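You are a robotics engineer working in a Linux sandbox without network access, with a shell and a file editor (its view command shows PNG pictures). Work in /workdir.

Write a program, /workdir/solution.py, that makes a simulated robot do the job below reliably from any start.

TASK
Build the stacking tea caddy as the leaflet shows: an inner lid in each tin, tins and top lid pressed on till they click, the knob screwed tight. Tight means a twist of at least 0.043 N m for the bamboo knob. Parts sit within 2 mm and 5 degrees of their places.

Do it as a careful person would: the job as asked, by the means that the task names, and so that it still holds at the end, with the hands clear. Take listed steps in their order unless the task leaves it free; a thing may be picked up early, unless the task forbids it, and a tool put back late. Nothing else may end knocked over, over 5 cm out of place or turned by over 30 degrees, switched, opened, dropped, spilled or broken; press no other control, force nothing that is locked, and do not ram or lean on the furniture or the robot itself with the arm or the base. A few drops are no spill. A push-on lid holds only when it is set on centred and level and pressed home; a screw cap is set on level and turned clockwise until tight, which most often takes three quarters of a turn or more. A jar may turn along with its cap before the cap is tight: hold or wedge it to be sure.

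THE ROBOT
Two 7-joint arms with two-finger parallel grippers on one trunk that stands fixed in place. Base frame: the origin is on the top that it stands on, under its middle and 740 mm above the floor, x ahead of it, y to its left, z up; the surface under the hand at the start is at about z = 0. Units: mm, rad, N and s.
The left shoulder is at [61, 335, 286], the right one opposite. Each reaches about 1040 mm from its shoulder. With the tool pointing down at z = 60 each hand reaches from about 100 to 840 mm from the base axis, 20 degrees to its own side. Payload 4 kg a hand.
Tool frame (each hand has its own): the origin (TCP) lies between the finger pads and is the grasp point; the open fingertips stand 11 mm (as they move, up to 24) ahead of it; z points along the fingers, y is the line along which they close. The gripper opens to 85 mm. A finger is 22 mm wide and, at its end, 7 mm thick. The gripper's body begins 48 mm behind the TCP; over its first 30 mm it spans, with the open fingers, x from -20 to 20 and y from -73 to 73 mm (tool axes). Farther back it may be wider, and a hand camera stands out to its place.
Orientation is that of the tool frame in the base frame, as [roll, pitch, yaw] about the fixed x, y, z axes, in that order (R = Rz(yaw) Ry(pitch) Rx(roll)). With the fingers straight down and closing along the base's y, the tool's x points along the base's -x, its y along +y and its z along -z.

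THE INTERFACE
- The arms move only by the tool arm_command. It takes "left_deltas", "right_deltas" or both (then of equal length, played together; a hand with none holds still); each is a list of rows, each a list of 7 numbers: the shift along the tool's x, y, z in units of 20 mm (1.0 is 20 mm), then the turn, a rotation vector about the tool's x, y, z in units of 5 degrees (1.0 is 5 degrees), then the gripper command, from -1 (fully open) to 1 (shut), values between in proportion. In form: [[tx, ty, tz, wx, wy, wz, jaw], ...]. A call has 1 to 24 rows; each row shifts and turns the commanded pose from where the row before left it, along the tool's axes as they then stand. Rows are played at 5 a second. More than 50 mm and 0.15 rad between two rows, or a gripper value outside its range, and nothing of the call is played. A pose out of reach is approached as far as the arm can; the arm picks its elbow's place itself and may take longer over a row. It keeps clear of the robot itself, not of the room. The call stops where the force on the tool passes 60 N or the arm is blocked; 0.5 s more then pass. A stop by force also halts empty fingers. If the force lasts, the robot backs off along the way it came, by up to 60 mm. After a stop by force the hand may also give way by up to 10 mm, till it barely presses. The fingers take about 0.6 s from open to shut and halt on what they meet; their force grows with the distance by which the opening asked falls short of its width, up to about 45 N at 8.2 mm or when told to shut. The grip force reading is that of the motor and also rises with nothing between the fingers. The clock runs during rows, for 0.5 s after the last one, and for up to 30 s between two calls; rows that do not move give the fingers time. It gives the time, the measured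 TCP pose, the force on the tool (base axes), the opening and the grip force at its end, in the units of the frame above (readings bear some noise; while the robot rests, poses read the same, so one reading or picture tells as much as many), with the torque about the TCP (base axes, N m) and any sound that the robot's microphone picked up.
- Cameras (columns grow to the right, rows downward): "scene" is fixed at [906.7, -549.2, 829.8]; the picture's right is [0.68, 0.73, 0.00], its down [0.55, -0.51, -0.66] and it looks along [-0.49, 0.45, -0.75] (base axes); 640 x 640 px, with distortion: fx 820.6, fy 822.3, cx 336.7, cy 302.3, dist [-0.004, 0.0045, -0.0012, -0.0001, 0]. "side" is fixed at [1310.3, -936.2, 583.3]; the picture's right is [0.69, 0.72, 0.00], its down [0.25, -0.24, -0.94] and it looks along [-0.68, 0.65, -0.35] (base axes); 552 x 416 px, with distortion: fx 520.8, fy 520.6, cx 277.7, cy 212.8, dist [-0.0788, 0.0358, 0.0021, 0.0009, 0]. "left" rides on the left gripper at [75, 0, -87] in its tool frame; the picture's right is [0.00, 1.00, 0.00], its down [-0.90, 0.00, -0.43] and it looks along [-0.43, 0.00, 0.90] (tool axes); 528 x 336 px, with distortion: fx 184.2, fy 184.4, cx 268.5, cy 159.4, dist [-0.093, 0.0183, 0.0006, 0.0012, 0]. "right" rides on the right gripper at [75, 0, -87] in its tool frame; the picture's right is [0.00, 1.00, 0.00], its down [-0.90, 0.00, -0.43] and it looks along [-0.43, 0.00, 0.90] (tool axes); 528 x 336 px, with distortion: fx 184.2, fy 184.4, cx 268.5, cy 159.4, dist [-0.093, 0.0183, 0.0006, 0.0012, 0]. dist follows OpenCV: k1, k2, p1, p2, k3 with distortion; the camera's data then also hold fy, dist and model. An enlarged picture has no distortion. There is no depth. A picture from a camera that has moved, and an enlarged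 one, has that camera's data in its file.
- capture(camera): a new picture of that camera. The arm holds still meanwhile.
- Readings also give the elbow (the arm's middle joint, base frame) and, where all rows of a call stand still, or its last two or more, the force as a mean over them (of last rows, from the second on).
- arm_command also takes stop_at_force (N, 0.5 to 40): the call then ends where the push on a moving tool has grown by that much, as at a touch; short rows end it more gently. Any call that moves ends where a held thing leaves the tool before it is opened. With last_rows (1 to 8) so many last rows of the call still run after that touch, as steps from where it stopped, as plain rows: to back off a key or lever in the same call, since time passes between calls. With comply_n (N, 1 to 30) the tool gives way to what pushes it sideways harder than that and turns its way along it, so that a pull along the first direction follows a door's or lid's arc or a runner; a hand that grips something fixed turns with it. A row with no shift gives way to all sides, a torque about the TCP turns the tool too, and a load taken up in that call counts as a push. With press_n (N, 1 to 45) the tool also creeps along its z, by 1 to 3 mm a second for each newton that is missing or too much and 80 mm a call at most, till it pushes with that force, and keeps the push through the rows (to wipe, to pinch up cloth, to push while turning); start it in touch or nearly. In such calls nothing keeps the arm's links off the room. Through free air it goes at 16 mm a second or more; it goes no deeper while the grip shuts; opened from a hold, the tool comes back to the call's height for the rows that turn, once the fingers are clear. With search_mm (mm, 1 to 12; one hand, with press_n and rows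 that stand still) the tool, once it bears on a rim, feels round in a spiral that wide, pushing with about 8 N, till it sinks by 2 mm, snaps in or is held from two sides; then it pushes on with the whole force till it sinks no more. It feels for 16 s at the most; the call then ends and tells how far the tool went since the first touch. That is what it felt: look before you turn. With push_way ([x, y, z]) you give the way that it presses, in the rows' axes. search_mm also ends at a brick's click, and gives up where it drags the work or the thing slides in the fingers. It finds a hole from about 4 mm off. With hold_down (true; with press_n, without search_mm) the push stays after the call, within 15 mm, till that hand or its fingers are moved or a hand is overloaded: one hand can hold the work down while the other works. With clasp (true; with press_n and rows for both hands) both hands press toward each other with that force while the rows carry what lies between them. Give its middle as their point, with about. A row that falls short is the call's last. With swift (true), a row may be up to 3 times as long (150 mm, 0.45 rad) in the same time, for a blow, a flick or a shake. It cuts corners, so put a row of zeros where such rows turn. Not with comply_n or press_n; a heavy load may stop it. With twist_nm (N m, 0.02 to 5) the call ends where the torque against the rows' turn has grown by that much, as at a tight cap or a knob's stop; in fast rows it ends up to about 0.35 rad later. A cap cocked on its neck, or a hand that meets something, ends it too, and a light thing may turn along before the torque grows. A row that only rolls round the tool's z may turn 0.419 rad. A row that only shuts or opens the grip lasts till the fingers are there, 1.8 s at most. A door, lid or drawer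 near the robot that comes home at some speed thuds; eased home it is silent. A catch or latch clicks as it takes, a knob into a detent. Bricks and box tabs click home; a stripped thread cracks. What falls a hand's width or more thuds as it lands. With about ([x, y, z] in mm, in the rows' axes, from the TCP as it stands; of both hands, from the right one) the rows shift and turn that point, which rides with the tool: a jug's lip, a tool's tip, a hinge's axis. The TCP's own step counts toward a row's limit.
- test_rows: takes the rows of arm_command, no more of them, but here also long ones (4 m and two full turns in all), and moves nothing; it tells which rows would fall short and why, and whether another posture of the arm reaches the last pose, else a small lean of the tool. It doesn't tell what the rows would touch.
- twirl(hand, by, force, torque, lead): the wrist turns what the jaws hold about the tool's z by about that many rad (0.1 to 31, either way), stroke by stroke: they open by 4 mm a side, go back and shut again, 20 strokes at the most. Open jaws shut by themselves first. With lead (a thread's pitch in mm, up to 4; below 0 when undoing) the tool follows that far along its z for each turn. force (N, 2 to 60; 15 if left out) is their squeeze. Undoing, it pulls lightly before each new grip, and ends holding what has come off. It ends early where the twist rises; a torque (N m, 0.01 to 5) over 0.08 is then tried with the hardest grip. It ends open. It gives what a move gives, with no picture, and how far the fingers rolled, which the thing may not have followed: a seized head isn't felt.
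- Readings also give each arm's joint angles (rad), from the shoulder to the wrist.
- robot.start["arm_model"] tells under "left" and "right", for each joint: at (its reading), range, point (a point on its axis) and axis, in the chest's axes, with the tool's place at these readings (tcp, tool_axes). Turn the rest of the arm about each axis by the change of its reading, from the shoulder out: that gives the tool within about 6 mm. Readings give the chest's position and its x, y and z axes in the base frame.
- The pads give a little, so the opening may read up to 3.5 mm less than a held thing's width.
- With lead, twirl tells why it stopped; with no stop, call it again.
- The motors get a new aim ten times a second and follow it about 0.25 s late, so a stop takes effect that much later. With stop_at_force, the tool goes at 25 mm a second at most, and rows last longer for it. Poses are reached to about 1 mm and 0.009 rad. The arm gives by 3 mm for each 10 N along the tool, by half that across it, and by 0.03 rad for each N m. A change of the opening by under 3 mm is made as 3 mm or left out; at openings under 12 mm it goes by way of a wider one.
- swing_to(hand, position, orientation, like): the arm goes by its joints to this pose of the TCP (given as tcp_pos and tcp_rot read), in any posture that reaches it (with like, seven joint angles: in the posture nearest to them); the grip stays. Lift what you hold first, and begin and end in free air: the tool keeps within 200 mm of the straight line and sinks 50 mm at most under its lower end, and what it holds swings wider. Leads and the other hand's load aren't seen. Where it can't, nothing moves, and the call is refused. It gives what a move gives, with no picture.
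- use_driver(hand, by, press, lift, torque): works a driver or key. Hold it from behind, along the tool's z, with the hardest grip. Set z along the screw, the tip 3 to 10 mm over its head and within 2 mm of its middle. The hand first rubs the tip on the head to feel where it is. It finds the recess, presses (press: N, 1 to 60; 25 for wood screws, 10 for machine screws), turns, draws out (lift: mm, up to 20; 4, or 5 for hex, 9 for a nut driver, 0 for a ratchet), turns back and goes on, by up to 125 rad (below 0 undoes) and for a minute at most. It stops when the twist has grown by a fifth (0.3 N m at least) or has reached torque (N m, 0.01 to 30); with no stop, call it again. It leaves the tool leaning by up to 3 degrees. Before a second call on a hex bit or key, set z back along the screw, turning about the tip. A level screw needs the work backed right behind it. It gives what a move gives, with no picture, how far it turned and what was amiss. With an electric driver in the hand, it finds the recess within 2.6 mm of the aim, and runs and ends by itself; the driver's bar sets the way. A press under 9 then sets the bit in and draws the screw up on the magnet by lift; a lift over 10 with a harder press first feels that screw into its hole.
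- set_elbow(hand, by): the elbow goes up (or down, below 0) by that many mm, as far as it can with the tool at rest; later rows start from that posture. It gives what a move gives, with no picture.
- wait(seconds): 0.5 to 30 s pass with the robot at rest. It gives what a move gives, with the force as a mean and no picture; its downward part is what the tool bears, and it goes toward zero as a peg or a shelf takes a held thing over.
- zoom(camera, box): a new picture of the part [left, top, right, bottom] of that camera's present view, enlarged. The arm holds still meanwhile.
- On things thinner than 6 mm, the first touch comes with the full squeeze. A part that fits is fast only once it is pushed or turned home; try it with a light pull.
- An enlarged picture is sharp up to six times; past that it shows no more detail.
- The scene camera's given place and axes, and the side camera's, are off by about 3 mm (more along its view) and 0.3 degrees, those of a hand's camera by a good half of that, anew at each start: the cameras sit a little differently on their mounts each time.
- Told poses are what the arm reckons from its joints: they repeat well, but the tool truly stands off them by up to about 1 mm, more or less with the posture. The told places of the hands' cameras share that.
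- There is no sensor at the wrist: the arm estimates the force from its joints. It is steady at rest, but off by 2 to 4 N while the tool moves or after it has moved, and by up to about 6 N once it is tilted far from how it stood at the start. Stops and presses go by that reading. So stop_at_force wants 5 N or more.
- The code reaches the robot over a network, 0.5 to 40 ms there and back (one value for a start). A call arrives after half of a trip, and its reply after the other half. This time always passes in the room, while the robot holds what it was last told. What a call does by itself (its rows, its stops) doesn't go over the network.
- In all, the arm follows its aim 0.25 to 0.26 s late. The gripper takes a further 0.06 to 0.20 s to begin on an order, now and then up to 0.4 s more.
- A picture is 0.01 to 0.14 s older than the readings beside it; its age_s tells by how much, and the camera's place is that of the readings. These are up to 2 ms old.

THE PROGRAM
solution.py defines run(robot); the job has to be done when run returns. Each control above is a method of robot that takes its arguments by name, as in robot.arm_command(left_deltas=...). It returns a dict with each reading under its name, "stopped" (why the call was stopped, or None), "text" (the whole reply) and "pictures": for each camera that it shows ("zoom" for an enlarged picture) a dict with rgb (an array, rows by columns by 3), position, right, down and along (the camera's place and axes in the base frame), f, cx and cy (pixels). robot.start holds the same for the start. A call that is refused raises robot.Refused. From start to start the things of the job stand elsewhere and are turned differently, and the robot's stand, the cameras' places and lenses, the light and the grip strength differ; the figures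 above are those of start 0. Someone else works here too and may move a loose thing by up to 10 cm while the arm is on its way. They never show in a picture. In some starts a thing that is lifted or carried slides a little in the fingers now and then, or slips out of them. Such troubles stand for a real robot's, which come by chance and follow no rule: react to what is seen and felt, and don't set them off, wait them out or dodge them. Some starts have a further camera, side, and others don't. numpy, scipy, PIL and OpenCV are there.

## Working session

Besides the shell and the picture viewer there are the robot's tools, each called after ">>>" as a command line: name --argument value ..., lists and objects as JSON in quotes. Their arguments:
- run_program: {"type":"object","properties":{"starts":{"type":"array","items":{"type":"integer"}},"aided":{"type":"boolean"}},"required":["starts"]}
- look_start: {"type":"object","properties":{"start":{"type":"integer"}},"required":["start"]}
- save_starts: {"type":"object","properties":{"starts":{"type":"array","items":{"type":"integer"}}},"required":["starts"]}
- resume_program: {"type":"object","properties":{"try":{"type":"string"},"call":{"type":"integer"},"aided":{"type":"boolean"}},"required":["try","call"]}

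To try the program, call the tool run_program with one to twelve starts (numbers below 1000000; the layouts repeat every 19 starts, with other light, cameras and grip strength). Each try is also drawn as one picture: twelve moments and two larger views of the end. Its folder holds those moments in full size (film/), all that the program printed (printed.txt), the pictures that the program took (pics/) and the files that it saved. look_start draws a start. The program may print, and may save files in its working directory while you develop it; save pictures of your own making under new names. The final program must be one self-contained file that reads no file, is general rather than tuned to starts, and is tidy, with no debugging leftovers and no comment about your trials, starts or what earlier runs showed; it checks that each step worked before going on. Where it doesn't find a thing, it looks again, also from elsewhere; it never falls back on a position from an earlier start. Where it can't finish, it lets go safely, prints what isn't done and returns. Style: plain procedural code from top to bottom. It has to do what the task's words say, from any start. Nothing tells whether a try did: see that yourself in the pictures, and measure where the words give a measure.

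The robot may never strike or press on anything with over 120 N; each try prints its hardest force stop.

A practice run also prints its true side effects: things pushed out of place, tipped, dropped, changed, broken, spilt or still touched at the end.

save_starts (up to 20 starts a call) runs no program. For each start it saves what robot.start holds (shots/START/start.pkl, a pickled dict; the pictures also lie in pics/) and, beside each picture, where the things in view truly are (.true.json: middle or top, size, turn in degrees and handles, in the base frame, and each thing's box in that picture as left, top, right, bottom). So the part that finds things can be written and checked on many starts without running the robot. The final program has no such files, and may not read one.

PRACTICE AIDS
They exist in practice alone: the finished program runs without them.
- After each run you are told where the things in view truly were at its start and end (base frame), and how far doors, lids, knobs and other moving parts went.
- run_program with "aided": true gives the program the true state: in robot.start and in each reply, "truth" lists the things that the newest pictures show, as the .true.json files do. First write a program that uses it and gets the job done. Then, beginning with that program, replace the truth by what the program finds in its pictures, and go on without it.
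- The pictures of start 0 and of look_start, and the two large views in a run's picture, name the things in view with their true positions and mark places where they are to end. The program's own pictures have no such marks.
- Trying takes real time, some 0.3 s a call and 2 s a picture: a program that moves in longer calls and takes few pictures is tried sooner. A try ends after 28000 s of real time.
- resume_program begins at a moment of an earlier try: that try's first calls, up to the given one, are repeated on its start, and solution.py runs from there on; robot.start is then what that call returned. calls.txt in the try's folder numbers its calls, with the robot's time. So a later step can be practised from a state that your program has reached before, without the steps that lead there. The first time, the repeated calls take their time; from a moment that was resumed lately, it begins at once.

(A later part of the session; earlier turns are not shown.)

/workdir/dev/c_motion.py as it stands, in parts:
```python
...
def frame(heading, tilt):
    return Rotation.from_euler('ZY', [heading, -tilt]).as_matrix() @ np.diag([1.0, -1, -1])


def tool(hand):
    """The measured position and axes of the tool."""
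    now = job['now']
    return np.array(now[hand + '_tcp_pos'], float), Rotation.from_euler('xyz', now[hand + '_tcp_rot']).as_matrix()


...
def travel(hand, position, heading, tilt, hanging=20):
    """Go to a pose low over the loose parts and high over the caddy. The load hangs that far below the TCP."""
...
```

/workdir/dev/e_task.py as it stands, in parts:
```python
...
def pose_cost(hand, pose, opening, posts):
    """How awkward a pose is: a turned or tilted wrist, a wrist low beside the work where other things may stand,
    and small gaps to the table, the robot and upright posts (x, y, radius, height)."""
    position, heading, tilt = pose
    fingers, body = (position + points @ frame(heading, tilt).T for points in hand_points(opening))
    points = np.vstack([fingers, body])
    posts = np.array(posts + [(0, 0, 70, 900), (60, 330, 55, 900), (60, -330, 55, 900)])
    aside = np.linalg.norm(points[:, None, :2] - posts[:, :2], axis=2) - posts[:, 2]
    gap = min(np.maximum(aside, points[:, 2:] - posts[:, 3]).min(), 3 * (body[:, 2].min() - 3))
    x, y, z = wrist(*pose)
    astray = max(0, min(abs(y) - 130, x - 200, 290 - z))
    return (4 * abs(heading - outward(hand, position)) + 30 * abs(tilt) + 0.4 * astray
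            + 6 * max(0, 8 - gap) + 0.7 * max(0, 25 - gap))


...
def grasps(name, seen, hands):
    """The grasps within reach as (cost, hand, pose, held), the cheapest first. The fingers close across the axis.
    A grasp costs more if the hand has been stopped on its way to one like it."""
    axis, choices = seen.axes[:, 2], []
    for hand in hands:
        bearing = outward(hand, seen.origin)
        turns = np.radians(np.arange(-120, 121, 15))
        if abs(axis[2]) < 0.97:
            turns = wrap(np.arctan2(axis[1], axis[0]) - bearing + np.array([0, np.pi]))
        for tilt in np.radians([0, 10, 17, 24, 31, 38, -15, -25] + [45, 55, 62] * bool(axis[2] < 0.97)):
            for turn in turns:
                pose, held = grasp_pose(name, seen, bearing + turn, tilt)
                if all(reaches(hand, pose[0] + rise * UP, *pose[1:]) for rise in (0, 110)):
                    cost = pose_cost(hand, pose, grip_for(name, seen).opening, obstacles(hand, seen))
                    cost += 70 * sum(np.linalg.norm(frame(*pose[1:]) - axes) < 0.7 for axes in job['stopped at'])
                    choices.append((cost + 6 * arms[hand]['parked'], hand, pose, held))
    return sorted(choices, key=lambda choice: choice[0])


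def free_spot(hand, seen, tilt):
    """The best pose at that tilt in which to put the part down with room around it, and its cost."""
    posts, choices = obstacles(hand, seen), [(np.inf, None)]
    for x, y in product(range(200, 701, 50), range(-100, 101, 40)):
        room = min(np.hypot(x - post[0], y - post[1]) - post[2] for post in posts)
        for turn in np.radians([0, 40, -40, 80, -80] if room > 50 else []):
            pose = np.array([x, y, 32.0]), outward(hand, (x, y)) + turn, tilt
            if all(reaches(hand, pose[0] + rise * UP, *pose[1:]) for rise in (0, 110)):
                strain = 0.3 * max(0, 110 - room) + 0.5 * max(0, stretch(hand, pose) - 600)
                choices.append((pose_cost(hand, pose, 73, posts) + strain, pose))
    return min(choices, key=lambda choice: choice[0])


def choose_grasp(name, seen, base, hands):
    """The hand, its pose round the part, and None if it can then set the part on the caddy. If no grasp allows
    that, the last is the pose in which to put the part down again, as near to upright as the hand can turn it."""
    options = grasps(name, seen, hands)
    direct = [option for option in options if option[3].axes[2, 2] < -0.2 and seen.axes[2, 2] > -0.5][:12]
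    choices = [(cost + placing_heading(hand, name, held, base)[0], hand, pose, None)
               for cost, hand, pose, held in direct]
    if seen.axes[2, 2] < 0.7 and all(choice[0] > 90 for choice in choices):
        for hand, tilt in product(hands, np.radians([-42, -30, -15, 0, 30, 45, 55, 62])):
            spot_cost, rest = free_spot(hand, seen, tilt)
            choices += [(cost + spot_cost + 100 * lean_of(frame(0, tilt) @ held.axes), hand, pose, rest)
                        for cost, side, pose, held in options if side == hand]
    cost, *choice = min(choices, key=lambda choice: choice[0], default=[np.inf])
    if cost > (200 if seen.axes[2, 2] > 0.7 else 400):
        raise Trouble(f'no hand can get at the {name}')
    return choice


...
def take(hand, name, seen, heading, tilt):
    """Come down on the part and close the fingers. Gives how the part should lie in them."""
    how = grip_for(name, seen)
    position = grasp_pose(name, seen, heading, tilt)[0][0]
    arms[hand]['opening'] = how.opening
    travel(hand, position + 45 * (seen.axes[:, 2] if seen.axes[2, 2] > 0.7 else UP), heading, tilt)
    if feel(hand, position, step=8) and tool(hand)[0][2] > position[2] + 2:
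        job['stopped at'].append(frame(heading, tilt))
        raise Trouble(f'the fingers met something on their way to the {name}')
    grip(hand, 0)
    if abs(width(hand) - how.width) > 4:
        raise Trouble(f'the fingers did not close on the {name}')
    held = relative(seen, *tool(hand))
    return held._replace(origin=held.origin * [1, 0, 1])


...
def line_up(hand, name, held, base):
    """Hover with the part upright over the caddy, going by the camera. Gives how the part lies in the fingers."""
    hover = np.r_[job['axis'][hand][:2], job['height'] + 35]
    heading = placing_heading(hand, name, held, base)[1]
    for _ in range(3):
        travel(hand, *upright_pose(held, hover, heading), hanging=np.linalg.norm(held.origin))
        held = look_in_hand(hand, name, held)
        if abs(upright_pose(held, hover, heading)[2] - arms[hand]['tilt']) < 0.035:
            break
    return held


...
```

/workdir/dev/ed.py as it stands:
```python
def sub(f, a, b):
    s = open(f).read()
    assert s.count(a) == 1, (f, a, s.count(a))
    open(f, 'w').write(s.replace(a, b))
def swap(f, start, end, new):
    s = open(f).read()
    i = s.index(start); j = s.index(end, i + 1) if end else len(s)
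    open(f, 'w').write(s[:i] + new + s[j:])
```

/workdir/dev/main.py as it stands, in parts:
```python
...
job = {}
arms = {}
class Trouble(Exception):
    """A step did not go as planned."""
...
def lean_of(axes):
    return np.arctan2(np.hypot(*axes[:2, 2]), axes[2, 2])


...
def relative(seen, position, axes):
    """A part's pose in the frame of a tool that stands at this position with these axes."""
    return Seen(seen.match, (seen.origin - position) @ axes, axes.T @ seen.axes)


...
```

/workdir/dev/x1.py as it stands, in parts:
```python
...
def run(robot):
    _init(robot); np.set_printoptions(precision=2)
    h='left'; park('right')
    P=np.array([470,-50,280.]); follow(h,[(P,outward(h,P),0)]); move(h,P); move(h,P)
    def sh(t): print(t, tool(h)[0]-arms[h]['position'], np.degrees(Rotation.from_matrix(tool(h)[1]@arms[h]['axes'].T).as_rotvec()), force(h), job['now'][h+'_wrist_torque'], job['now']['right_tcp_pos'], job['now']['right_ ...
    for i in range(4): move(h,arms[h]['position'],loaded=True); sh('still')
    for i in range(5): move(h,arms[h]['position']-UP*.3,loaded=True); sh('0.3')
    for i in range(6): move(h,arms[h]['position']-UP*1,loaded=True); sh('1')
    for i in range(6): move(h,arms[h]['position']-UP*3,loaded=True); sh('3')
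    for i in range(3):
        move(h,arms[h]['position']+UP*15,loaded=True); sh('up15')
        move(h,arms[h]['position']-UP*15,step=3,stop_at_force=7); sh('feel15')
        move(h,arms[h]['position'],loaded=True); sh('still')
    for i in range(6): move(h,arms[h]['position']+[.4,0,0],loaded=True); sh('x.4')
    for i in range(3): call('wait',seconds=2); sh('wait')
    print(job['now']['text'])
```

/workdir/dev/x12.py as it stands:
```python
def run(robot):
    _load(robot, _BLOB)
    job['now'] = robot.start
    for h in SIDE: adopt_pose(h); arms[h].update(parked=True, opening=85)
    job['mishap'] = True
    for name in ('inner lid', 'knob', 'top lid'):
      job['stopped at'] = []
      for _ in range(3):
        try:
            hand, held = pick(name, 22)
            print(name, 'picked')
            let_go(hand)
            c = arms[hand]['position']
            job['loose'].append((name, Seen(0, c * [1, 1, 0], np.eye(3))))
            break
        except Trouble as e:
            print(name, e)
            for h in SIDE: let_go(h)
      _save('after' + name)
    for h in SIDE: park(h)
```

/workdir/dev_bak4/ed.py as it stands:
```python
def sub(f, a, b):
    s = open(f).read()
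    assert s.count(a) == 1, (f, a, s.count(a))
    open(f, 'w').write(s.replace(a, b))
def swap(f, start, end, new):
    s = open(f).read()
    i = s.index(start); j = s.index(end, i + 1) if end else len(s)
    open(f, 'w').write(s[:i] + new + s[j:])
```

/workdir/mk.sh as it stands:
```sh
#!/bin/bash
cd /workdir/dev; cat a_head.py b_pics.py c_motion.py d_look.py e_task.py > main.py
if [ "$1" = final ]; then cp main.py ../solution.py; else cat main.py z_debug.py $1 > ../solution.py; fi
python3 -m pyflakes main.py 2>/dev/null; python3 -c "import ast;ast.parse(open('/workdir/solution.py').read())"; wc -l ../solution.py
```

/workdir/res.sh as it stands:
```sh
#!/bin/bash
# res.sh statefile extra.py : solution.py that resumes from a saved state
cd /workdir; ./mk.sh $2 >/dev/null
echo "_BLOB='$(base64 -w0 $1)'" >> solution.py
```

```bash
cd /workdir; cat runs/061_start16/log.txt
```

```text
[172 377]   ODD [('inner lid', 8, 180), ('top lid', 16, 158), ('bamboo knob', 13, 180)]
[172 377]   stack right foot m 0.50 [430.   49.3  -0.9] tilt 0.6 err [-0.  -0.8 -4.4] tilt 0 J [-0.2  0.2  0.9]
[174 380]   see inner lid m 0.67 [696.3 200.8   8.2] tilt 180.0 err [ 1.3 -0.2  0.2] tilt 180
[174 380] GRASP inner lid right [687.5 193.4  21.9] turn 0 tilt 62 REST [200. -60.  32.] turn 0 tilt -42
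[180 397]   feel False [1.  1.1 1.9] F [2.5 1.6 4.4]
[184 402]   ODD [('top lid', 16, 158), ('bamboo knob', 13, 180)]
[184 402]   see inner lid m 0.56 [211.5 -48.3   8.2] tilt 0.0 err [ 0.5 -1.3  0.2] tilt 0
[184 402] GRASP inner lid right [211.5 -48.3  30. ] turn 0 tilt 0 
[187 408] PRINT inner lid picked
[189 413]   feel True [ 0.4 -0.   3.3] F [-0.1 -0.8  2.1]
[193 424]   swing right [-0.272, -0.01, 0.497, 1.606, 0.005, 1.543, 0.0]
[197 433]   stack left foot m 0.47 [430.5  50.2  -0.2] tilt 1.1 err [ 0.4  0.3 -3.7] tilt 0 J [-0.6  0.5  0.8]
[199 436]   see knob m 0.11 [709.2 -64.4  13.8] tilt 62.0 err [-9.8 -4.4  0.8] tilt 180
[201 439] capture left
[202 439]   see knob m 0.50 [719.4 -60.9  12.5] tilt 180.0 err [ 0.4 -0.9 -0.5] tilt 180
[204 445]   see knob m 0.46 [719.2 -60.5  12.5] tilt 180.0 err [ 0.2 -0.5 -0.5] tilt 180
[204 445] GRASP knob left [710.1 -55.1  23.1] turn 0 tilt 62 REST [250.  60.  32.] turn 0 tilt -42
[210 461]   feel True [0.2 0.7 5.7] F [ 2.9 -1.3  3.2]
[214 466]   ODD [('top lid', 16, 158), ('bamboo knob', 14, 90)]
[214 466]   see knob m 0.34 [239.8  72.3  14. ] tilt 90.0 err [0.8 0.3 0. ] tilt 90
[214 466] GRASP knob left [237.4  75.5  26. ] turn 1 tilt 0 REST [250.  60.  32.] turn 0 tilt -42
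[219 480]   feel True [0.3 0.3 2. ] F [ 1.9 -0.1  1.9]
[223 485]   ODD [('top lid', 16, 158), ('bamboo knob', 13, 62)]
[223 485]   see knob m 0.43 [250.1  69.3  13.8] tilt 62.0 err [1.1 0.3 0.8] tilt 62
[223 485] GRASP knob left [247.   74.   27.5] turn -3 tilt 10 
[226 492] PRINT knob picked
[228 498]   feel True [ 0.1 -0.2  1.5] F [-0.1 -1.  -1. ]
[236 516]   ODD [('top lid', 16, 158), ('bamboo knob', 13, 65)]
[236 516]   stack right foot m 0.48 [429.8  49.2  -1.1] tilt 0.9 err [-0.2 -0.8 -4.6] tilt 0 J [-0.2  0.2  0.9]
[239 524]   see top lid m 0.36 [ 590.5 -132.5   16. ] tilt 158.0 err [0.5 0.5 0. ] tilt 158
[239 524] GRASP top lid right [ 589.5 -134.9   29.3] turn -133 tilt -25 REST [650.  20.  32.] turn 0 tilt 62
[241 530]   feel True [-0.8  1.3 39.9] F [-0.2 -0.2  2.4]
[241 530] PRINT top lid the fingers met something on their way to the top lid
[246 542]   swing right [-0.288, 0.0, 0.489, 1.604, -0.003, 1.543, 0.01]
[248 544] capture scene
[249 544]   see top lid m 0.49 [ 585.3 -140.    16. ] tilt 158.0 err [-4.7 -7.   0. ] tilt 158
[252 584]   stack right foot m 0.49 [430.2  49.1  -1.1] tilt 1.0 err [ 0.1 -1.  -4.6] tilt 0 J [-0.3  0.2  0.9]
[254 588]   see top lid m 0.38 [ 590.  -133.1   16. ] tilt 158.0 err [ 0.  -0.1  0. ] tilt 158
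[254 588] GRASP top lid right [ 588.2 -137.2   28.1] turn 45 tilt 38 REST [ 300. -100.   32.] turn 80 tilt -42
[256 594]   !! stopped in row 5 (right hand): the arm was blocked (forearm on something outside); the commanded pose is now the measured one
[256 594] PRINT top lid stopped in row 5 (right hand): the arm was blocked (forearm on something outside); the commanded pose is now the measured one
[261 604] capture scene
[262 604]   see top lid m 0.49 [ 585.3 -140.    16. ] tilt 158.0 err [-4.7 -7.   0. ] tilt 158
[265 645]   stack right foot m 0.49 [430.1  49.1  -1.1] tilt 1.0 err [-0.  -1.  -4.6] tilt 0 J [-0.5  0.5  1. ]
[267 648]   see top lid m 0.39 [ 590. -133.   16.] tilt 158.0 err [-0.  0.  0.] tilt 158
[267 648] GRASP top lid right [ 588.2 -137.    28.1] turn 46 tilt 38 REST [ 300. -100.   32.] turn 80 tilt -42
[269 655]   !! stopped in row 6 (right hand): the arm was blocked (forearm on something outside); the commanded pose is now the measured one
[269 655] PRINT top lid stopped in row 6 (right hand): the arm was blocked (forearm on something outside); the commanded pose is now the measured one
```

```bash
cd /workdir/dev; python3 - <<'E'
from ed import *
sub('e_task.py', """        job['stopped at'].append(frame(heading, tilt))
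        raise Trouble(f'the fingers met""", """        raise Trouble(f'the fingers met""")
sub('e_task.py', """    arms[hand]['opening'] = how.opening
    travel(hand, position + 45""", """    arms[hand]['opening'] = how.opening
    job['failed grasps'].append(frame(heading, tilt))
    travel(hand, position + 45""")
sub('e_task.py', """    held = relative(seen, *tool(hand))
    return held._replace""", """    job['failed grasps'].pop()
    held = relative(seen, *tool(hand))
    return held._replace""")
for f in ('e_task.py', 'z_debug.py', 'x12.py'):
    s = open(f).read(); open(f, 'w').write(s.replace("'stopped at'", "'failed grasps'"))
sub('e_task.py', "A grasp costs more if the hand has been stopped on its way to one like it.", "A grasp costs more for each one like it that has failed.")
sub('x12.py', "('inner lid', 'knob', 'top lid')", "('top lid',)")
sub('x12.py', "range(3)", "range(6)")
E
cd ..; ./res.sh runs/059_start16/state_169_surveyed.bin x12.py
```

```text
(no output)
```

>>> resume_program --try "runs/057_start16" --call 160 --aided true

```text
start 16: the program ran to its end; ended at 775 s after 109 calls; force stops 1, the hardest at 60 N; side effects: none; picture: runs/062_start16/film.png
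truly, at the start (base frame, mm): inner lid middle [413.0, -79.0, 8.0], turned 68.0 degrees; inner lid middle [619.0, -29.0, 8.0], turned 63.0 degrees; inner lid middle [407.0, 210.0, 8.0], turned -35.0 degrees; green stacking tin middle [196.0, 213.0, 29.0], turned -156.0 degrees; red stacking tin middle [591.0, 162.0, 29.0], turned 31.0 degrees; blue stacking tin middle [773.0, 109.0, 29.0], turned 25.0 degrees; top lid middle [297.0, -54.0, 17.0], turned -14.0 degrees; bamboo knob middle [248.0, 40.0, 13.0], turned -86.0 degrees; leaflet middle [511.0, -240.0, 133.0], turned 176.0 degrees; bamboo caddy foot middle [430.0, 50.0, 19.0], turned -180.0 degrees
truly, at the end (base frame, mm): inner lid middle [413.0, -79.0, 8.0], turned 68.0 degrees; inner lid middle [695.0, 201.0, 8.0], turned 103.0 degrees; inner lid middle [407.0, 210.0, 8.0], turned -35.0 degrees; green stacking tin middle [196.0, 213.0, 29.0], turned -156.0 degrees; red stacking tin middle [109.0, -148.0, 29.0], turned 141.0 degrees; blue stacking tin middle [773.0, 109.0, 29.0], turned 25.0 degrees; top lid middle [207.0, -37.0, 17.0], turned -9.0 degrees; bamboo knob middle [719.0, -60.0, 13.0], turned 145.0 degrees
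[177] top lid the fingers met something on their way to the top lid
[192] top lid stopped in row 5 (right hand): the arm was blocked (forearm on something outside); the commanded pose is now the measured one
[204] top lid stopped in row 10 (right hand): the force on the tool passed its limit at 60 N (the readings are from after the stop); the commanded pose is now the measured one
[255] top lid stopped in row 22 (right hand): the arm was blocked (upper arm on something outside); the commanded pose is now the measured one
[272] top lid picked
```

```bash
cd /workdir; grep -v "stack\|capture\|swing" runs/062_start16/log.txt | cut -c1-200
```

```text
[172 377]   ODD [('inner lid', 8, 180), ('top lid', 16, 158), ('bamboo knob', 13, 180)]
[175 385]   see top lid m 0.37 [ 590.5 -132.    16. ] tilt 158.0 err [0.5 1.  0. ] tilt 158
[175 385] GRASP top lid right [ 589.5 -134.4   29.3] turn -133 tilt -25 REST [600.  20.  32.] turn 0 tilt 62
[177 391]   feel True [ 0.5 -0.  40.6] F [-0.6 -0.8  0.7]
[177 391] PRINT top lid the fingers met something on their way to the top lid
[185 406]   see top lid m 0.49 [ 585.3 -140.    16. ] tilt 158.0 err [-4.7 -7.   0. ] tilt 158
[190 450]   see top lid m 0.37 [ 590.  -133.2   16. ] tilt 158.0 err [-0.  -0.2  0. ] tilt 158
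[190 450] GRASP top lid right [ 588.1 -137.3   28.1] turn 45 tilt 38 REST [200. -60.  32.] turn 0 tilt -42
[192 456]   !! stopped in row 5 (right hand): the arm was blocked (forearm on something outside); the commanded pose is now the measured one
[192 456] PRINT top lid stopped in row 5 (right hand): the arm was blocked (forearm on something outside); the commanded pose is now the measured one
[198 467]   see top lid m 0.49 [ 585.3 -140.    16. ] tilt 158.0 err [-4.7 -7.   0. ] tilt 158
[203 511]   see top lid m 0.67 [ 588.5 -132.5   16. ] tilt 158.0 err [-1.5  0.5  0. ] tilt 158
[203 511] GRASP top lid right [ 583.2 -137.3   24.9] turn 22 tilt 62 REST [200. -60.  32.] turn 0 tilt -42
[204 517]   !! stopped in row 10 (right hand): the force on the tool passed its limit at 60 N (the readings are from after the stop); the commanded pose is now the measured one
[204 517] PRINT top lid stopped in row 10 (right hand): the force on the tool passed its limit at 60 N (the readings are from after the stop); the commanded pose is now the measured one
[210 527]   see top lid m 0.49 [ 585.3 -140.    16. ] tilt 158.0 err [-4.7 -7.   0. ] tilt 158
[215 572]   see top lid m 0.67 [ 588.4 -132.6   16. ] tilt 158.0 err [-1.6  0.4  0. ] tilt 158
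[215 572] GRASP top lid right [ 587.5 -133.4   29.8] turn 22 tilt 17 REST [200. -60.  32.] turn 0 tilt -42
[220 589]   feel False [0.1 0.1 2.4] F [ 1.4 -0.2  9.1]
[224 594]   see top lid m 0.08 [187.6 -61.7  28.6] tilt 90.0 err [-3.4 43.3 12.6] tilt 158
[227 598]   see top lid m 0.26 [ 191.3 -105.4   16. ] tilt 158.0 err [ 0.3 -0.4  0. ] tilt 158
[231 614]   see top lid m 0.00 [816.1 411.3  45.1] tilt 0.0 err [625.1 516.3  29.1] tilt 158
[232 614]   see top lid m 0.34 [ 183.1 -115.3   16. ] tilt 158.0 err [ -7.9 -10.3   0. ] tilt 158
[237 660]   see top lid m 0.56 [ 191.1 -105.1   16. ] tilt 158.0 err [ 0.1 -0.1  0. ] tilt 158
[237 660] GRASP top lid left [ 192.3 -106.3   30.2] turn 29 tilt 0 REST [200.  60.  32.] turn 0 tilt -42
[242 676]   feel False [ 0.4 -0.3  1.5] F [ 2.  -1.6  5.7]
[246 682]   see top lid m 0.20 [183.9  79.   28.6] tilt 90.0 err [  7.9 -11.   12.6] tilt 158
[249 685]   see top lid m 0.50 [176.3  90.1  16. ] tilt 158.0 err [0.3 0.1 0. ] tilt 158
[255 721]   !! stopped in row 22 (right hand): the arm was blocked (upper arm on something outside); the commanded pose is now the measured one
[255 721] PRINT top lid stopped in row 22 (right hand): the arm was blocked (upper arm on something outside); the commanded pose is now the measured one
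[259 727]   see top lid m 0.40 [176.   89.7  16. ] tilt 158.0 err [-0.  -0.3  0. ] tilt 158
[259 727] GRASP top lid right [183.1  90.3  24.9] turn 111 tilt 62 REST [200. -60.  32.] turn 0 tilt -42
[265 746]   feel False [ 0.4 -0.5  1.7] F [ 1.8 -1.1  6.6]
[269 751]   ODD [('inner lid', 8, 180), ('bamboo knob', 13, 180)]
[269 751]   see top lid m 0.52 [206.2 -38.6  16.5] tilt 0.0 err [ 0.2 -1.6 -0.5] tilt 0
[269 751] GRASP top lid right [206.2 -38.6  22. ] turn 0 tilt 0 
[272 759] PRINT top lid picked
[274 764]   feel False [0.5 0.2 1.7] F [-0.3  0.3  4.4]
```

```bash
cd /workdir/dev; python3 - <<'E'
from ed import *
sub('e_task.py', "30 * abs(tilt) + 0.4 * astray", "30 * abs(tilt) + 1.5 * astray")
sub('e_task.py', "product(range(200, 701, 50)", "product(range(250, 701, 50)")
swap('e_task.py', "            choices += [(cost + spot_cost", "    cost, *choice", '''            for cost, side, pose, held in options:
                lean = lean_of(frame(0, tilt) @ held.axes)
                if side == hand:
                    choices.append((cost + spot_cost + 100 * lean + 80 * (lean > np.pi / 2), hand, pose, rest))
''')
sub('e_task.py', "else 400)", "else 550)")
E
cd ..; ./res.sh runs/059_start16/state_169_surveyed.bin x12.py; cp -r dev dev_bak5
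```

```text
(no output)
```

>>> resume_program --try "runs/057_start16" --call 160 --aided true

```text
start 16: the program ran to its end; ended at 1619 s after 211 calls; force stops 1, the hardest at 60 N; side effects: none; picture: runs/063_start16/film.png
truly, at the start (base frame, mm): inner lid middle [413.0, -79.0, 8.0], turned 68.0 degrees; inner lid middle [619.0, -29.0, 8.0], turned 63.0 degrees; inner lid middle [407.0, 210.0, 8.0], turned -35.0 degrees; green stacking tin middle [196.0, 213.0, 29.0], turned -156.0 degrees; red stacking tin middle [591.0, 162.0, 29.0], turned 31.0 degrees; blue stacking tin middle [773.0, 109.0, 29.0], turned 25.0 degrees; top lid middle [297.0, -54.0, 17.0], turned -14.0 degrees; bamboo knob middle [248.0, 40.0, 13.0], turned -86.0 degrees; leaflet middle [511.0, -240.0, 133.0], turned 176.0 degrees; bamboo caddy foot middle [430.0, 50.0, 19.0], turned -180.0 degrees
truly, at the end (base frame, mm): inner lid middle [413.0, -79.0, 8.0], turned 68.0 degrees; inner lid middle [695.0, 201.0, 8.0], turned 103.0 degrees; inner lid middle [407.0, 210.0, 8.0], turned -35.0 degrees; green stacking tin middle [196.0, 213.0, 29.0], turned -156.0 degrees; red stacking tin middle [206.0, -168.0, 28.0], turned -55.0 degrees; blue stacking tin middle [773.0, 109.0, 29.0], turned 25.0 degrees; top lid middle [231.0, -123.0, 26.0], turned -46.0 degrees; bamboo knob middle [747.0, -50.0, 14.0], turned 109.0 degrees
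[177] top lid the fingers met something on their way to the top lid
[236] top lid the top lid is nowhere to be seen
[272] top lid the top lid is nowhere to be seen
[306] top lid the top lid is nowhere to be seen
[345] top lid the top lid is nowhere to be seen
[377] top lid the top lid is nowhere to be seen
```

```bash
cd /workdir; d=$(ls -d runs/*_start16 | tail -1); echo $d; grep -v "stack\|capture\|swing" $d/log.txt | cut -c1-200
```

```text
runs/063_start16
[175 366]   see top lid m 0.39 [ 571.6 -145.5   16. ] tilt 158.0 err [0.6 0.5 0. ] tilt 158
[175 366] GRASP top lid right [ 572.  -148.    29.3] turn -102 tilt -25 REST [600.  20.  32.] turn 0 tilt 62
[177 372]   feel True [ 1.1  1.  38.5] F [ 0.1 -1.8  0.7]
[177 372] PRINT top lid the fingers met something on their way to the top lid
[184 385]   see top lid m 0.50 [ 566.4 -154.    16. ] tilt 158.0 err [-4.6 -8.   0. ] tilt 157
[189 428]   see top lid m 0.42 [ 571.3 -146.6   16. ] tilt 158.0 err [ 0.3 -0.6  0. ] tilt 157
[189 428] GRASP top lid right [ 571.5 -150.1   28.8] turn 75 tilt 31 REST [ 250. -100.   32.] turn 0 tilt -42
[195 446]   feel False [0.3 0.2 1.9] F [1.6 0.2 5.5]
[199 452]   see top lid m 0.21 [ 233.  -120.2   16. ] tilt 158.0 err [  2.    2.8 -10. ] tilt 121
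[202 455]   see top lid m 0.28 [ 271.2 -189.8   28.6] tilt 90.0 err [ 40.2 -66.8   2.6] tilt 121
[206 471]   see top lid m 0.23 [ 223.5 -131.9   28.6] tilt 90.0 err [-7.5 -8.9  2.6] tilt 121
[208 471]   see top lid m 0.21 [ 207.6 -127.9   28.6] tilt 90.0 err [-23.4  -4.9   2.6] tilt 121
[209 471]   see top lid m 0.11 [503.1  85.5  16. ] tilt 158.0 err [272.1 208.5 -10. ] tilt 121
[210 471]   see top lid m 0.25 [688.7  85.8  16.5] tilt 0.0 err [457.7 208.8  -9.5] tilt 121
[216 536]   see top lid m 0.18 [ 428.1 -310.5   28.6] tilt 90.0 err [ 197.1 -187.5    2.6] tilt 121
[217 536]   see top lid m 0.19 [ 431.6 -307.8   28.6] tilt 90.0 err [ 200.6 -184.8    2.6] tilt 121
[218 536]   see top lid m 0.19 [ 222.1 -134.4   28.6] tilt 90.0 err [ -8.9 -11.4   2.6] tilt 121
[222 575]   see top lid m 0.24 [ 240.6 -114.2   28.6] tilt 90.0 err [9.6 8.8 2.6] tilt 121
[226 607]   see top lid m 0.16 [434.5  14.7  16. ] tilt 158.0 err [203.5 137.7 -10. ] tilt 121
[227 607]   see top lid m 0.13 [ 212.4 -179.1   16. ] tilt 158.0 err [-18.6 -56.1 -10. ] tilt 121
[231 639]   see top lid m 0.12 [ 177.  -197.5   16. ] tilt 158.0 err [-54.  -74.5 -10. ] tilt 121
[235 663]   see top lid m 0.19 [782.3 135.8  16. ] tilt 158.0 err [551.3 258.8 -10. ] tilt 121
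[236 663]   see top lid m 0.16 [454.  12.  16.] tilt 158.0 err [223. 135. -10.] tilt 121
[236 663] PRINT top lid the top lid is nowhere to be seen
[241 696]   see top lid m 0.23 [ 223.5 -131.9   28.6] tilt 90.0 err [-7.5 -8.9  2.6] tilt 121
[242 696]   see top lid m 0.00 [805.1 411.2  45.1] tilt 0.0 err [574.1 534.2  19.1] tilt 121
[244 696]   see top lid m 0.21 [ 209.7 -126.5   28.6] tilt 90.0 err [-21.3  -3.5   2.6] tilt 121
[245 696]   see top lid m 0.14 [504.6  83.2  16. ] tilt 158.0 err [273.6 206.2 -10. ] tilt 121
[246 696]   see top lid m 0.25 [688.7  85.8  16.5] tilt 0.0 err [457.7 208.8  -9.5] tilt 121
[252 764]   see top lid m 0.20 [ 427.6 -310.3   28.6] tilt 90.0 err [ 196.6 -187.3    2.6] tilt 121
[253 764]   see top lid m 0.18 [ 431.1 -307.4   28.6] tilt 90.0 err [ 200.1 -184.4    2.6] tilt 121
[254 764]   see top lid m 0.16 [425.    7.8  16. ] tilt 158.0 err [194.  130.8 -10. ] tilt 121
[258 801]   see top lid m 0.24 [ 240.5 -114.4   28.6] tilt 90.0 err [9.5 8.6 2.6] tilt 121
[262 830]   see top lid m 0.17 [ 211.7 -177.    16.5] tilt 0.0 err [-19.3 -54.   -9.5] tilt 121
[263 830]   see top lid m 0.15 [438.5  22.2  16. ] tilt 158.0 err [207.5 145.2 -10. ] tilt 121
[267 863]   see top lid m 0.11 [ 178.7 -197.2   16. ] tilt 158.0 err [-52.3 -74.2 -10. ] tilt 121
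[271 889]   see top lid m 0.17 [432.2   8.6  16. ] tilt 158.0 err [201.2 131.6 -10. ] tilt 121
[272 889]   see top lid m 0.12 [203.  296.8  28.6] tilt 90.0 err [-28.  419.8   2.6] tilt 121
[272 889] PRINT top lid the top lid is nowhere to be seen
[277 929]   see top lid m 0.23 [ 223.5 -131.9   28.6] tilt 90.0 err [-7.5 -8.9  2.6] tilt 121
[279 929]   see top lid m 0.20 [ 208.3 -127.5   28.6] tilt 90.0 err [-22.7  -4.5   2.6] tilt 121
[280 929]   see top lid m 0.17 [491.4  70.3  16. ] tilt 158.0 err [260.4 193.3 -10. ] tilt 121
[281 929]   see top lid m 0.12 [684.6  84.5  28.6] tilt 90.0 err [453.6 207.5   2.6] tilt 121
[287 996]   see top lid m 0.18 [ 464.3 -311.6   28.6] tilt 90.0 err [ 233.3 -188.6    2.6] tilt 121
[288 996]   see top lid m 0.19 [ 222.7 -136.    28.6] tilt 90.0 err [ -8.3 -13.    2.6] tilt 121
[289 996]   see top lid m 0.18 [ 431.7 -307.3   28.6] tilt 90.0 err [ 200.7 -184.3    2.6] tilt 121
[293 1036]   see top lid m 0.24 [ 239.1 -126.2   28.6] tilt 90.0 err [ 8.1 -3.2  2.6] tilt 121
[297 1064]   see top lid m 0.15 [ 210.6 -174.1   16.5] tilt 0.0 err [-20.4 -51.1  -9.5] tilt 121
[298 1064]   see top lid m 0.16 [ 210.8 -175.5   16.5] tilt 0.0 err [-20.2 -52.5  -9.5] tilt 121
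[302 1096]   see top lid m 0.12 [ 178.8 -196.7   16. ] tilt 158.0 err [-52.2 -73.7 -10. ] tilt 121
[306 1122]   see top lid m 0.12 [207.4 299.7  28.6] tilt 90.0 err [-23.6 422.7   2.6] tilt 121
[306 1122] PRINT top lid the top lid is nowhere to be seen
[311 1159]   see top lid m 0.23 [ 223.5 -131.9   28.6] tilt 90.0 err [-7.5 -8.9  2.6] tilt 121
[312 1159]   see top lid m 0.00 [815.5 411.3  45.1] tilt 0.0 err [584.5 534.3  19.1] tilt 121
[314 1159]   see top lid m 0.21 [ 207.9 -127.8   28.6] tilt 90.0 err [-23.1  -4.8   2.6] tilt 121
[315 1159]   see top lid m 0.14 [496.1  82.5  16. ] tilt 158.0 err [265.1 205.5 -10. ] tilt 121
[316 1159]   see top lid m 0.00 [303.2 511.   45.1] tilt 0.0 err [ 72.2 634.   19.1] tilt 121
[322 1231]   see top lid m 0.19 [ 428.6 -311.    28.6] tilt 90.0 err [ 197.6 -188.     2.6] tilt 121
[323 1231]   see top lid m 0.18 [ 431.6 -308.2   28.6] tilt 90.0 err [ 200.6 -185.2    2.6] tilt 121
[324 1231]   see top lid m 0.12 [761.8 167.2  28.6] tilt 90.0 err [530.8 290.2   2.6] tilt 121
[325 1231]   see top lid m 0.07 [ 208.9 -179.3   16. ] tilt 158.0 err [-22.1 -56.3 -10. ] tilt 121
[329 1269]   see top lid m 0.23 [ 239.3 -125.8   28.6] tilt 90.0 err [ 8.3 -2.8  2.6] tilt 121
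[333 1296]   see top lid m 0.16 [ 211.3 -176.9   16.5] tilt 0.0 err [-19.7 -53.9  -9.5] tilt 121
[334 1296]   see top lid m 0.15 [ 210.7 -177.2   16.5] tilt 0.0 err [-20.3 -54.2  -9.5] tilt 121
[335 1296]   see top lid m 0.16 [423.9   7.6  16. ] tilt 158.0 err [192.9 130.6 -10. ] tilt 121
[339 1330]   see top lid m 0.11 [ 177.2 -198.9   16. ] tilt 158.0 err [-53.8 -75.9 -10. ] tilt 121
[340 1330]   see top lid m 0.28 [ 231.4 -128.    28.6] tilt 90.0 err [ 0.4 -5.   2.6] tilt 121
[344 1358]   see top lid m 0.16 [455.   12.2  16. ] tilt 158.0 err [224.  135.2 -10. ] tilt 121
[345 1358]   see top lid m 0.12 [205.  300.8  28.6] tilt 90.0 err [-26.  423.8   2.6] tilt 121
[345 1358] PRINT top lid the top lid is nowhere to be seen
[350 1396]   see top lid m 0.23 [ 223.5 -131.9   28.6] tilt 90.0 err [-7.5 -8.9  2.6] tilt 121
[352 1396]   see top lid m 0.21 [ 207.7 -127.9   28.6] tilt 90.0 err [-23.3  -4.9   2.6] tilt 121
[353 1396]   see top lid m 0.11 [501.3  88.3  16. ] tilt 158.0 err [270.3 211.3 -10. ] tilt 121
[354 1396]   see top lid m 0.25 [688.6  85.8  16.5] tilt 0.0 err [457.6 208.8  -9.5] tilt 121
[360 1469]   see top lid m 0.09 [ 470.1 -318.8   28.6] tilt 90.0 err [ 239.1 -195.8    2.6] tilt 121
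[361 1469]   see top lid m 0.18 [ 430.4 -307.8   28.6] tilt 90.0 err [ 199.4 -184.8    2.6] tilt 121
[365 1505]   see top lid m 0.25 [ 239.6 -114.4   28.6] tilt 90.0 err [8.6 8.6 2.6] tilt 121
[369 1533]   see top lid m 0.14 [ 211.  -179.4   16. ] tilt 158.0 err [-20.  -56.4 -10. ] tilt 121
[370 1533]   see top lid m 0.18 [ 212.1 -178.4   16.5] tilt 0.0 err [-18.9 -55.4  -9.5] tilt 121
[377 1587]   see top lid m 0.19 [782.7 135.7  16. ] tilt 158.0 err [551.7 258.7 -10. ] tilt 121
[377 1587] PRINT top lid the top lid is nowhere to be seen
```

```bash
cd /workdir; ./mk.sh
```

```text
1265 ../solution.py
```

>>> run_program --starts '[2014,2015,2016,2017,2018,2019,2020,2021,2022,2023]'

```text
start 2014: the program ran to its end; ended at 819 s after 500 calls; force stops 0; side effects: none; picture: runs/064_start2014/film.png
truly, at the start (base frame, mm): inner lid middle [345.0, -71.0, 8.0], turned -67.0 degrees; inner lid middle [224.0, -218.0, 8.0], turned 43.0 degrees; inner lid middle [482.0, 96.0, 8.0], turned 34.0 degrees; green stacking tin middle [697.0, -74.0, 29.0], turned 17.0 degrees; red stacking tin middle [352.0, 36.0, 29.0], turned 36.0 degrees; blue stacking tin middle [162.0, 111.0, 29.0], turned 9.0 degrees; top lid middle [602.0, -255.0, 17.0], turned -81.0 degrees; bamboo knob middle [535.0, -141.0, 13.0], turned -171.0 degrees; leaflet middle [443.0, 280.0, 133.0], turned -7.0 degrees; bamboo caddy foot middle [470.0, -50.0, 19.0], turned 0.0 degrees
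truly, at the end (base frame, mm): inner lid middle [468.0, -50.0, 177.0], turned -101.0 degrees; inner lid middle [469.0, -50.0, 81.0], turned 73.0 degrees; inner lid middle [469.0, -49.0, 129.0], turned 18.0 degrees; green stacking tin middle [469.0, -50.0, 51.0], turned 28.0 degrees; red stacking tin middle [469.0, -50.0, 99.0], turned 37.0 degrees; blue stacking tin middle [469.0, -50.0, 147.0], turned -41.0 degrees; top lid middle [469.0, -50.0, 183.0], turned -55.0 degrees; bamboo knob middle [469.0, -50.0, 202.0], turned -100.0 degrees; leaflet middle [443.0, 280.0, 133.0], turned -7.0 degrees
[497] The caddy is built.
[500] strokes 59 5 -1 1 8 2 2 8 18 16 8 odd None None

start 2015: the program ran to its end; ended at 869 s after 515 calls; force stops 0; side effects: none; picture: runs/064_start2015/film.png
truly, at the start (base frame, mm): inner lid middle [316.0, -81.0, 8.0], turned 159.0 degrees; inner lid middle [211.0, 12.0, 8.0], turned 96.0 degrees; inner lid middle [553.0, 86.0, 8.0], turned 26.0 degrees; green stacking tin middle [686.0, -144.0, 29.0], turned 7.0 degrees; red stacking tin middle [413.0, 99.0, 29.0], turned 154.0 degrees; blue stacking tin middle [257.0, -177.0, 29.0], turned -126.0 degrees; top lid middle [508.0, -192.0, 17.0], turned -56.0 degrees; bamboo knob middle [677.0, -258.0, 13.0], turned 132.0 degrees; leaflet middle [453.0, 277.0, 133.0], turned -3.0 degrees; bamboo caddy foot middle [470.0, -50.0, 19.0], turned 0.0 degrees
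truly, at the end (base frame, mm): inner lid middle [469.0, -51.0, 177.0], turned 149.0 degrees; inner lid middle [469.0, -51.0, 81.0], turned 37.0 degrees; inner lid middle [470.0, -50.0, 129.0], turned 22.0 degrees; green stacking tin middle [470.0, -51.0, 51.0], turned 25.0 degrees; red stacking tin middle [470.0, -51.0, 99.0], turned 137.0 degrees; blue stacking tin middle [470.0, -51.0, 147.0], turned -100.0 degrees; top lid middle [470.0, -51.0, 183.0], turned -69.0 degrees; bamboo knob middle [470.0, -51.0, 202.0], turned 159.0 degrees; leaflet middle [453.0, 277.0, 133.0], turned -3.0 degrees
[72] inner lid: the fingers did not close on the inner lid
[512] The caddy is built.
[515] strokes 58 -2 -8 -3 4 -2 28 14 24 16 12 odd None None

start 2016: the program ran to its end; ended at 799 s after 490 calls; force stops 0; side effects: none; picture: runs/064_start2016/film.png
truly, at the start (base frame, mm): inner lid middle [365.0, 65.0, 8.0], turned -144.0 degrees; inner lid middle [329.0, -224.0, 8.0], turned 108.0 degrees; inner lid middle [470.0, 74.0, 8.0], turned 57.0 degrees; green stacking tin middle [757.0, 72.0, 29.0], turned 71.0 degrees; red stacking tin middle [353.0, -24.0, 29.0], turned 4.0 degrees; blue stacking tin middle [221.0, 16.0, 29.0], turned 16.0 degrees; top lid middle [462.0, -163.0, 17.0], turned 98.0 degrees; bamboo knob middle [593.0, 1.0, 13.0], turned -67.0 degrees; bamboo caddy foot middle [470.0, -50.0, 19.0], turned 0.0 degrees; leaflet middle [555.0, 270.0, 133.0], turned 2.0 degrees
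truly, at the end (base frame, mm): inner lid middle [469.0, -50.0, 177.0], turned -172.0 degrees; inner lid middle [468.0, -50.0, 81.0], turned 129.0 degrees; inner lid middle [469.0, -50.0, 129.0], turned 61.0 degrees; green stacking tin middle [469.0, -50.0, 51.0], turned 49.0 degrees; red stacking tin middle [469.0, -50.0, 99.0], turned 12.0 degrees; blue stacking tin middle [469.0, -50.0, 147.0], turned 37.0 degrees; top lid middle [469.0, -50.0, 183.0], turned 122.0 degrees; bamboo knob middle [469.0, -50.0, 202.0], turned -77.0 degrees
[488] The caddy is built.
[490] strokes 58 2 0 0 0 2 18 21 26 12 15 odd None None

start 2017: the program ran to its end; ended at 794 s after 490 calls; force stops 0; side effects: none; picture: runs/064_start2017/film.png
truly, at the start (base frame, mm): inner lid middle [406.0, -33.0, 8.0], turned -39.0 degrees; inner lid middle [395.0, -134.0, 8.0], turned -154.0 degrees; inner lid middle [680.0, -129.0, 8.0], turned 124.0 degrees; green stacking tin middle [548.0, -176.0, 29.0], turned -26.0 degrees; red stacking tin middle [418.0, 81.0, 29.0], turned -94.0 degrees; blue stacking tin middle [235.0, 71.0, 29.0], turned -127.0 degrees; top lid middle [676.0, -41.0, 17.0], turned -179.0 degrees; bamboo knob middle [749.0, -94.0, 13.0], turned 170.0 degrees; leaflet middle [506.0, 266.0, 133.0], turned -7.0 degrees; bamboo caddy foot middle [520.0, -50.0, 19.0], turned 0.0 degrees
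truly, at the end (base frame, mm): inner lid middle [519.0, -51.0, 177.0], turned -50.0 degrees; inner lid middle [519.0, -51.0, 129.0], turned -124.0 degrees; inner lid middle [520.0, -51.0, 81.0], turned 104.0 degrees; green stacking tin middle [519.0, -51.0, 51.0], turned -43.0 degrees; red stacking tin middle [519.0, -51.0, 99.0], turned -112.0 degrees; blue stacking tin middle [519.0, -51.0, 147.0], turned -162.0 degrees; top lid middle [519.0, -51.0, 183.0], turned -159.0 degrees; bamboo knob middle [519.0, -51.0, 202.0], turned -177.0 degrees
[487] The caddy is built.
[490] strokes 58 -3 0 2 0 -3 26 22 15 31 26 odd None None

start 2018: the program ran to its end; ended at 836 s after 502 calls; force stops 0; side effects: none; picture: runs/064_start2018/film.png
truly, at the start (base frame, mm): inner lid middle [565.0, 109.0, 8.0], turned -107.0 degrees; inner lid middle [666.0, 147.0, 8.0], turned 151.0 degrees; inner lid middle [248.0, -19.0, 8.0], turned -34.0 degrees; green stacking tin middle [214.0, -140.0, 29.0], turned -14.0 degrees; red stacking tin middle [505.0, -74.0, 29.0], turned 110.0 degrees; blue stacking tin middle [645.0, -60.0, 29.0], turned 32.0 degrees; top lid middle [281.0, 106.0, 17.0], turned -2.0 degrees; bamboo knob middle [357.0, -66.0, 13.0], turned 21.0 degrees; leaflet middle [511.0, -269.0, 133.0], turned 171.0 degrees; bamboo caddy foot middle [430.0, 50.0, 19.0], turned -180.0 degrees
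truly, at the end (base frame, mm): inner lid middle [429.0, 51.0, 130.0], turned -115.0 degrees; inner lid middle [430.0, 52.0, 81.0], turned 132.0 degrees; inner lid middle [430.0, 51.0, 177.0], turned -46.0 degrees; green stacking tin middle [430.0, 51.0, 51.0], turned 20.0 degrees; red stacking tin middle [430.0, 51.0, 99.0], turned 116.0 degrees; blue stacking tin middle [430.0, 51.0, 147.0], turned 54.0 degrees; top lid middle [430.0, 51.0, 183.0], turned -18.0 degrees; bamboo knob middle [430.0, 51.0, 202.0], turned 61.0 degrees
[499] The caddy is built.
[502] strokes 58 1 2 2 2 -1 12 24 10 36 21 odd None None

start 2019: the program ran to its end; ended at 363 s after 223 calls; force stops 0; side effects: none; picture: runs/064_start2019/film.png
truly, at the start (base frame, mm): inner lid middle [529.0, -192.0, 8.0], turned -3.0 degrees; inner lid middle [396.0, 93.0, 8.0], turned -39.0 degrees; inner lid middle [608.0, -177.0, 8.0], turned -110.0 degrees; green stacking tin middle [763.0, 79.0, 29.0], turned 12.0 degrees; red stacking tin middle [360.0, -182.0, 29.0], turned -42.0 degrees; blue stacking tin middle [525.0, 88.0, 29.0], turned -136.0 degrees; top lid middle [721.0, -170.0, 17.0], turned 3.0 degrees; bamboo knob middle [671.0, -36.0, 13.0], turned 20.0 degrees; bamboo caddy foot middle [520.0, -50.0, 19.0], turned 0.0 degrees; leaflet middle [442.0, 298.0, 133.0], turned -2.0 degrees
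truly, at the end (base frame, mm): inner lid middle [529.0, -192.0, 8.0], turned -3.0 degrees; inner lid middle [396.0, 93.0, 8.0], turned -39.0 degrees; inner lid middle [519.0, -50.0, 83.0], turned -96.0 degrees; green stacking tin middle [519.0, -51.0, 51.0], turned -8.0 degrees; red stacking tin middle [518.0, -51.0, 100.0], turned -38.0 degrees; blue stacking tin middle [525.0, 88.0, 29.0], turned -136.0 degrees; top lid middle [721.0, -170.0, 17.0], turned 3.0 degrees; bamboo knob middle [671.0, -36.0, 13.0], turned 20.0 degrees; leaflet middle [442.0, 298.0, 133.0], turned -2.0 degrees
[218] heard: pop
[219] Stopped: the red tin does not click home. Not done: put on the red tin, put on the inner lid, put on the blue tin, put on the inner lid, put on the top lid, put on the knob, screw the knob tight.
[223] strokes 0 odd None None

start 2020: the program ran to its end; ended at 939 s after 555 calls; force stops 0; side effects: none; picture: runs/064_start2020/film.png
truly, at the start (base frame, mm): inner lid middle [376.0, -327.0, 8.0], turned -144.0 degrees; inner lid middle [134.0, -158.0, 8.0], turned 150.0 degrees; inner lid middle [382.0, 15.0, 8.0], turned 152.0 degrees; green stacking tin middle [741.0, -100.0, 29.0], turned -114.0 degrees; red stacking tin middle [248.0, -127.0, 29.0], turned -176.0 degrees; blue stacking tin middle [158.0, 12.0, 29.0], turned 116.0 degrees; top lid middle [587.0, -148.0, 17.0], turned 46.0 degrees; bamboo knob middle [666.0, 26.0, 13.0], turned 9.0 degrees; bamboo caddy foot middle [420.0, -100.0, 19.0], turned 0.0 degrees; leaflet middle [386.0, 232.0, 133.0], turned 6.0 degrees
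truly, at the end (base frame, mm): inner lid middle [420.0, -100.0, 81.0], turned -117.0 degrees; inner lid middle [421.0, -100.0, 129.0], turned 179.0 degrees; inner lid middle [420.0, -100.0, 177.0], turned 139.0 degrees; green stacking tin middle [421.0, -100.0, 51.0], turned -99.0 degrees; red stacking tin middle [421.0, -100.0, 99.0], turned -13.0 degrees; blue stacking tin middle [421.0, -100.0, 147.0], turned 73.0 degrees; top lid middle [421.0, -100.0, 183.0], turned 64.0 degrees; bamboo knob middle [421.0, -100.0, 202.0], turned -15.0 degrees
[91] heard: thud
[91] red tin: stopped in row 10 (right hand): the held thing left the tool
[144] inner lid: the fingers did not close on the inner lid
[553] The caddy is built.
[555] strokes 59 1 1 4 3 19 8 18 4 10 11 odd None None

start 2021: the program ran to its end; ended at 902 s after 534 calls; force stops 0; side effects: none; picture: runs/064_start2021/film.png
truly, at the start (base frame, mm): inner lid middle [436.0, -181.0, 8.0], turned -28.0 degrees; inner lid middle [299.0, -141.0, 8.0], turned -141.0 degrees; inner lid middle [678.0, -48.0, 8.0], turned 112.0 degrees; green stacking tin middle [733.0, 84.0, 29.0], turned -50.0 degrees; red stacking tin middle [392.0, 133.0, 29.0], turned 161.0 degrees; blue stacking tin middle [195.0, 62.0, 29.0], turned 148.0 degrees; top lid middle [636.0, 94.0, 17.0], turned -150.0 degrees; bamboo knob middle [499.0, 115.0, 13.0], turned 28.0 degrees; leaflet middle [463.0, 311.0, 133.0], turned 3.0 degrees; bamboo caddy foot middle [470.0, -50.0, 19.0], turned 0.0 degrees
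truly, at the end (base frame, mm): inner lid middle [470.0, -49.0, 129.0], turned -12.0 degrees; inner lid middle [469.0, -48.0, 81.0], turned 150.0 degrees; inner lid middle [470.0, -49.0, 177.0], turned 116.0 degrees; green stacking tin middle [470.0, -49.0, 51.0], turned -76.0 degrees; red stacking tin middle [470.0, -49.0, 99.0], turned 149.0 degrees; blue stacking tin middle [470.0, -49.0, 147.0], turned 169.0 degrees; top lid middle [470.0, -49.0, 183.0], turned -169.0 degrees; bamboo knob middle [470.0, -49.0, 202.0], turned 2.0 degrees; leaflet middle [463.0, 311.0, 133.0], turned 3.0 degrees
[531] The caddy is built.
[534] strokes 58 -2 2 -2 3 0 23 19 20 38 27 odd None None

start 2022: the program ran to its end; ended at 844 s after 512 calls; force stops 0; side effects: none; picture: runs/064_start2022/film.png
truly, at the start (base frame, mm): inner lid middle [370.0, 191.0, 8.0], turned -17.0 degrees; inner lid middle [423.0, 274.0, 8.0], turned 161.0 degrees; inner lid middle [270.0, -224.0, 8.0], turned 144.0 degrees; green stacking tin middle [433.0, -112.0, 29.0], turned 124.0 degrees; red stacking tin middle [282.0, 170.0, 29.0], turned 129.0 degrees; blue stacking tin middle [132.0, 174.0, 29.0], turned -50.0 degrees; top lid middle [395.0, -204.0, 17.0], turned -157.0 degrees; bamboo knob middle [355.0, 18.0, 13.0], turned 99.0 degrees; leaflet middle [605.0, -99.0, 133.0], turned -90.0 degrees; bamboo caddy foot middle [250.0, 30.0, 19.0], turned -90.0 degrees
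truly, at the end (base frame, mm): inner lid middle [249.0, 30.0, 81.0], turned -37.0 degrees; inner lid middle [249.0, 31.0, 129.0], turned 112.0 degrees; inner lid middle [249.0, 30.0, 177.0], turned 156.0 degrees; green stacking tin middle [249.0, 31.0, 51.0], turned 112.0 degrees; red stacking tin middle [249.0, 31.0, 99.0], turned 111.0 degrees; blue stacking tin middle [249.0, 31.0, 147.0], turned -53.0 degrees; top lid middle [249.0, 31.0, 183.0], turned -157.0 degrees; bamboo knob middle [249.0, 31.0, 202.0], turned 59.0 degrees
[43] green tin: the fingers did not close on the green tin
[510] The caddy is built.
[512] strokes 58 -2 -6 5 6 -3 20 38 12 32 30 odd None None

start 2023: the program ran to its end; ended at 856 s after 515 calls; force stops 0; side effects: none; picture: runs/064_start2023/film.png
truly, at the start (base frame, mm): inner lid middle [389.0, -81.0, 8.0], turned -154.0 degrees; inner lid middle [275.0, -40.0, 8.0], turned 28.0 degrees; inner lid middle [425.0, 25.0, 8.0], turned -122.0 degrees; green stacking tin middle [871.0, -44.0, 29.0], turned 22.0 degrees; red stacking tin middle [511.0, -226.0, 29.0], turned -163.0 degrees; blue stacking tin middle [327.0, -315.0, 29.0], turned 24.0 degrees; top lid middle [712.0, -58.0, 17.0], turned 22.0 degrees; bamboo knob middle [743.0, 27.0, 13.0], turned -40.0 degrees; leaflet middle [547.0, 241.0, 133.0], turned 0.0 degrees; bamboo caddy foot middle [520.0, -100.0, 19.0], turned 0.0 degrees
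truly, at the end (base frame, mm): inner lid middle [519.0, -101.0, 129.0], turned -164.0 degrees; inner lid middle [518.0, -101.0, 177.0], turned 2.0 degrees; inner lid middle [519.0, -101.0, 81.0], turned -139.0 degrees; green stacking tin middle [519.0, -101.0, 51.0], turned 30.0 degrees; red stacking tin middle [519.0, -101.0, 99.0], turned -133.0 degrees; blue stacking tin middle [519.0, -101.0, 147.0], turned 48.0 degrees; top lid middle [519.0, -101.0, 183.0], turned 26.0 degrees; bamboo knob middle [519.0, -101.0, 202.0], turned -59.0 degrees
[90] red tin: the fingers did not close on the red tin
[513] The caddy is built.
[515] strokes 58 -5 4 -1 -2 2 15 32 18 26 43 odd None None
```

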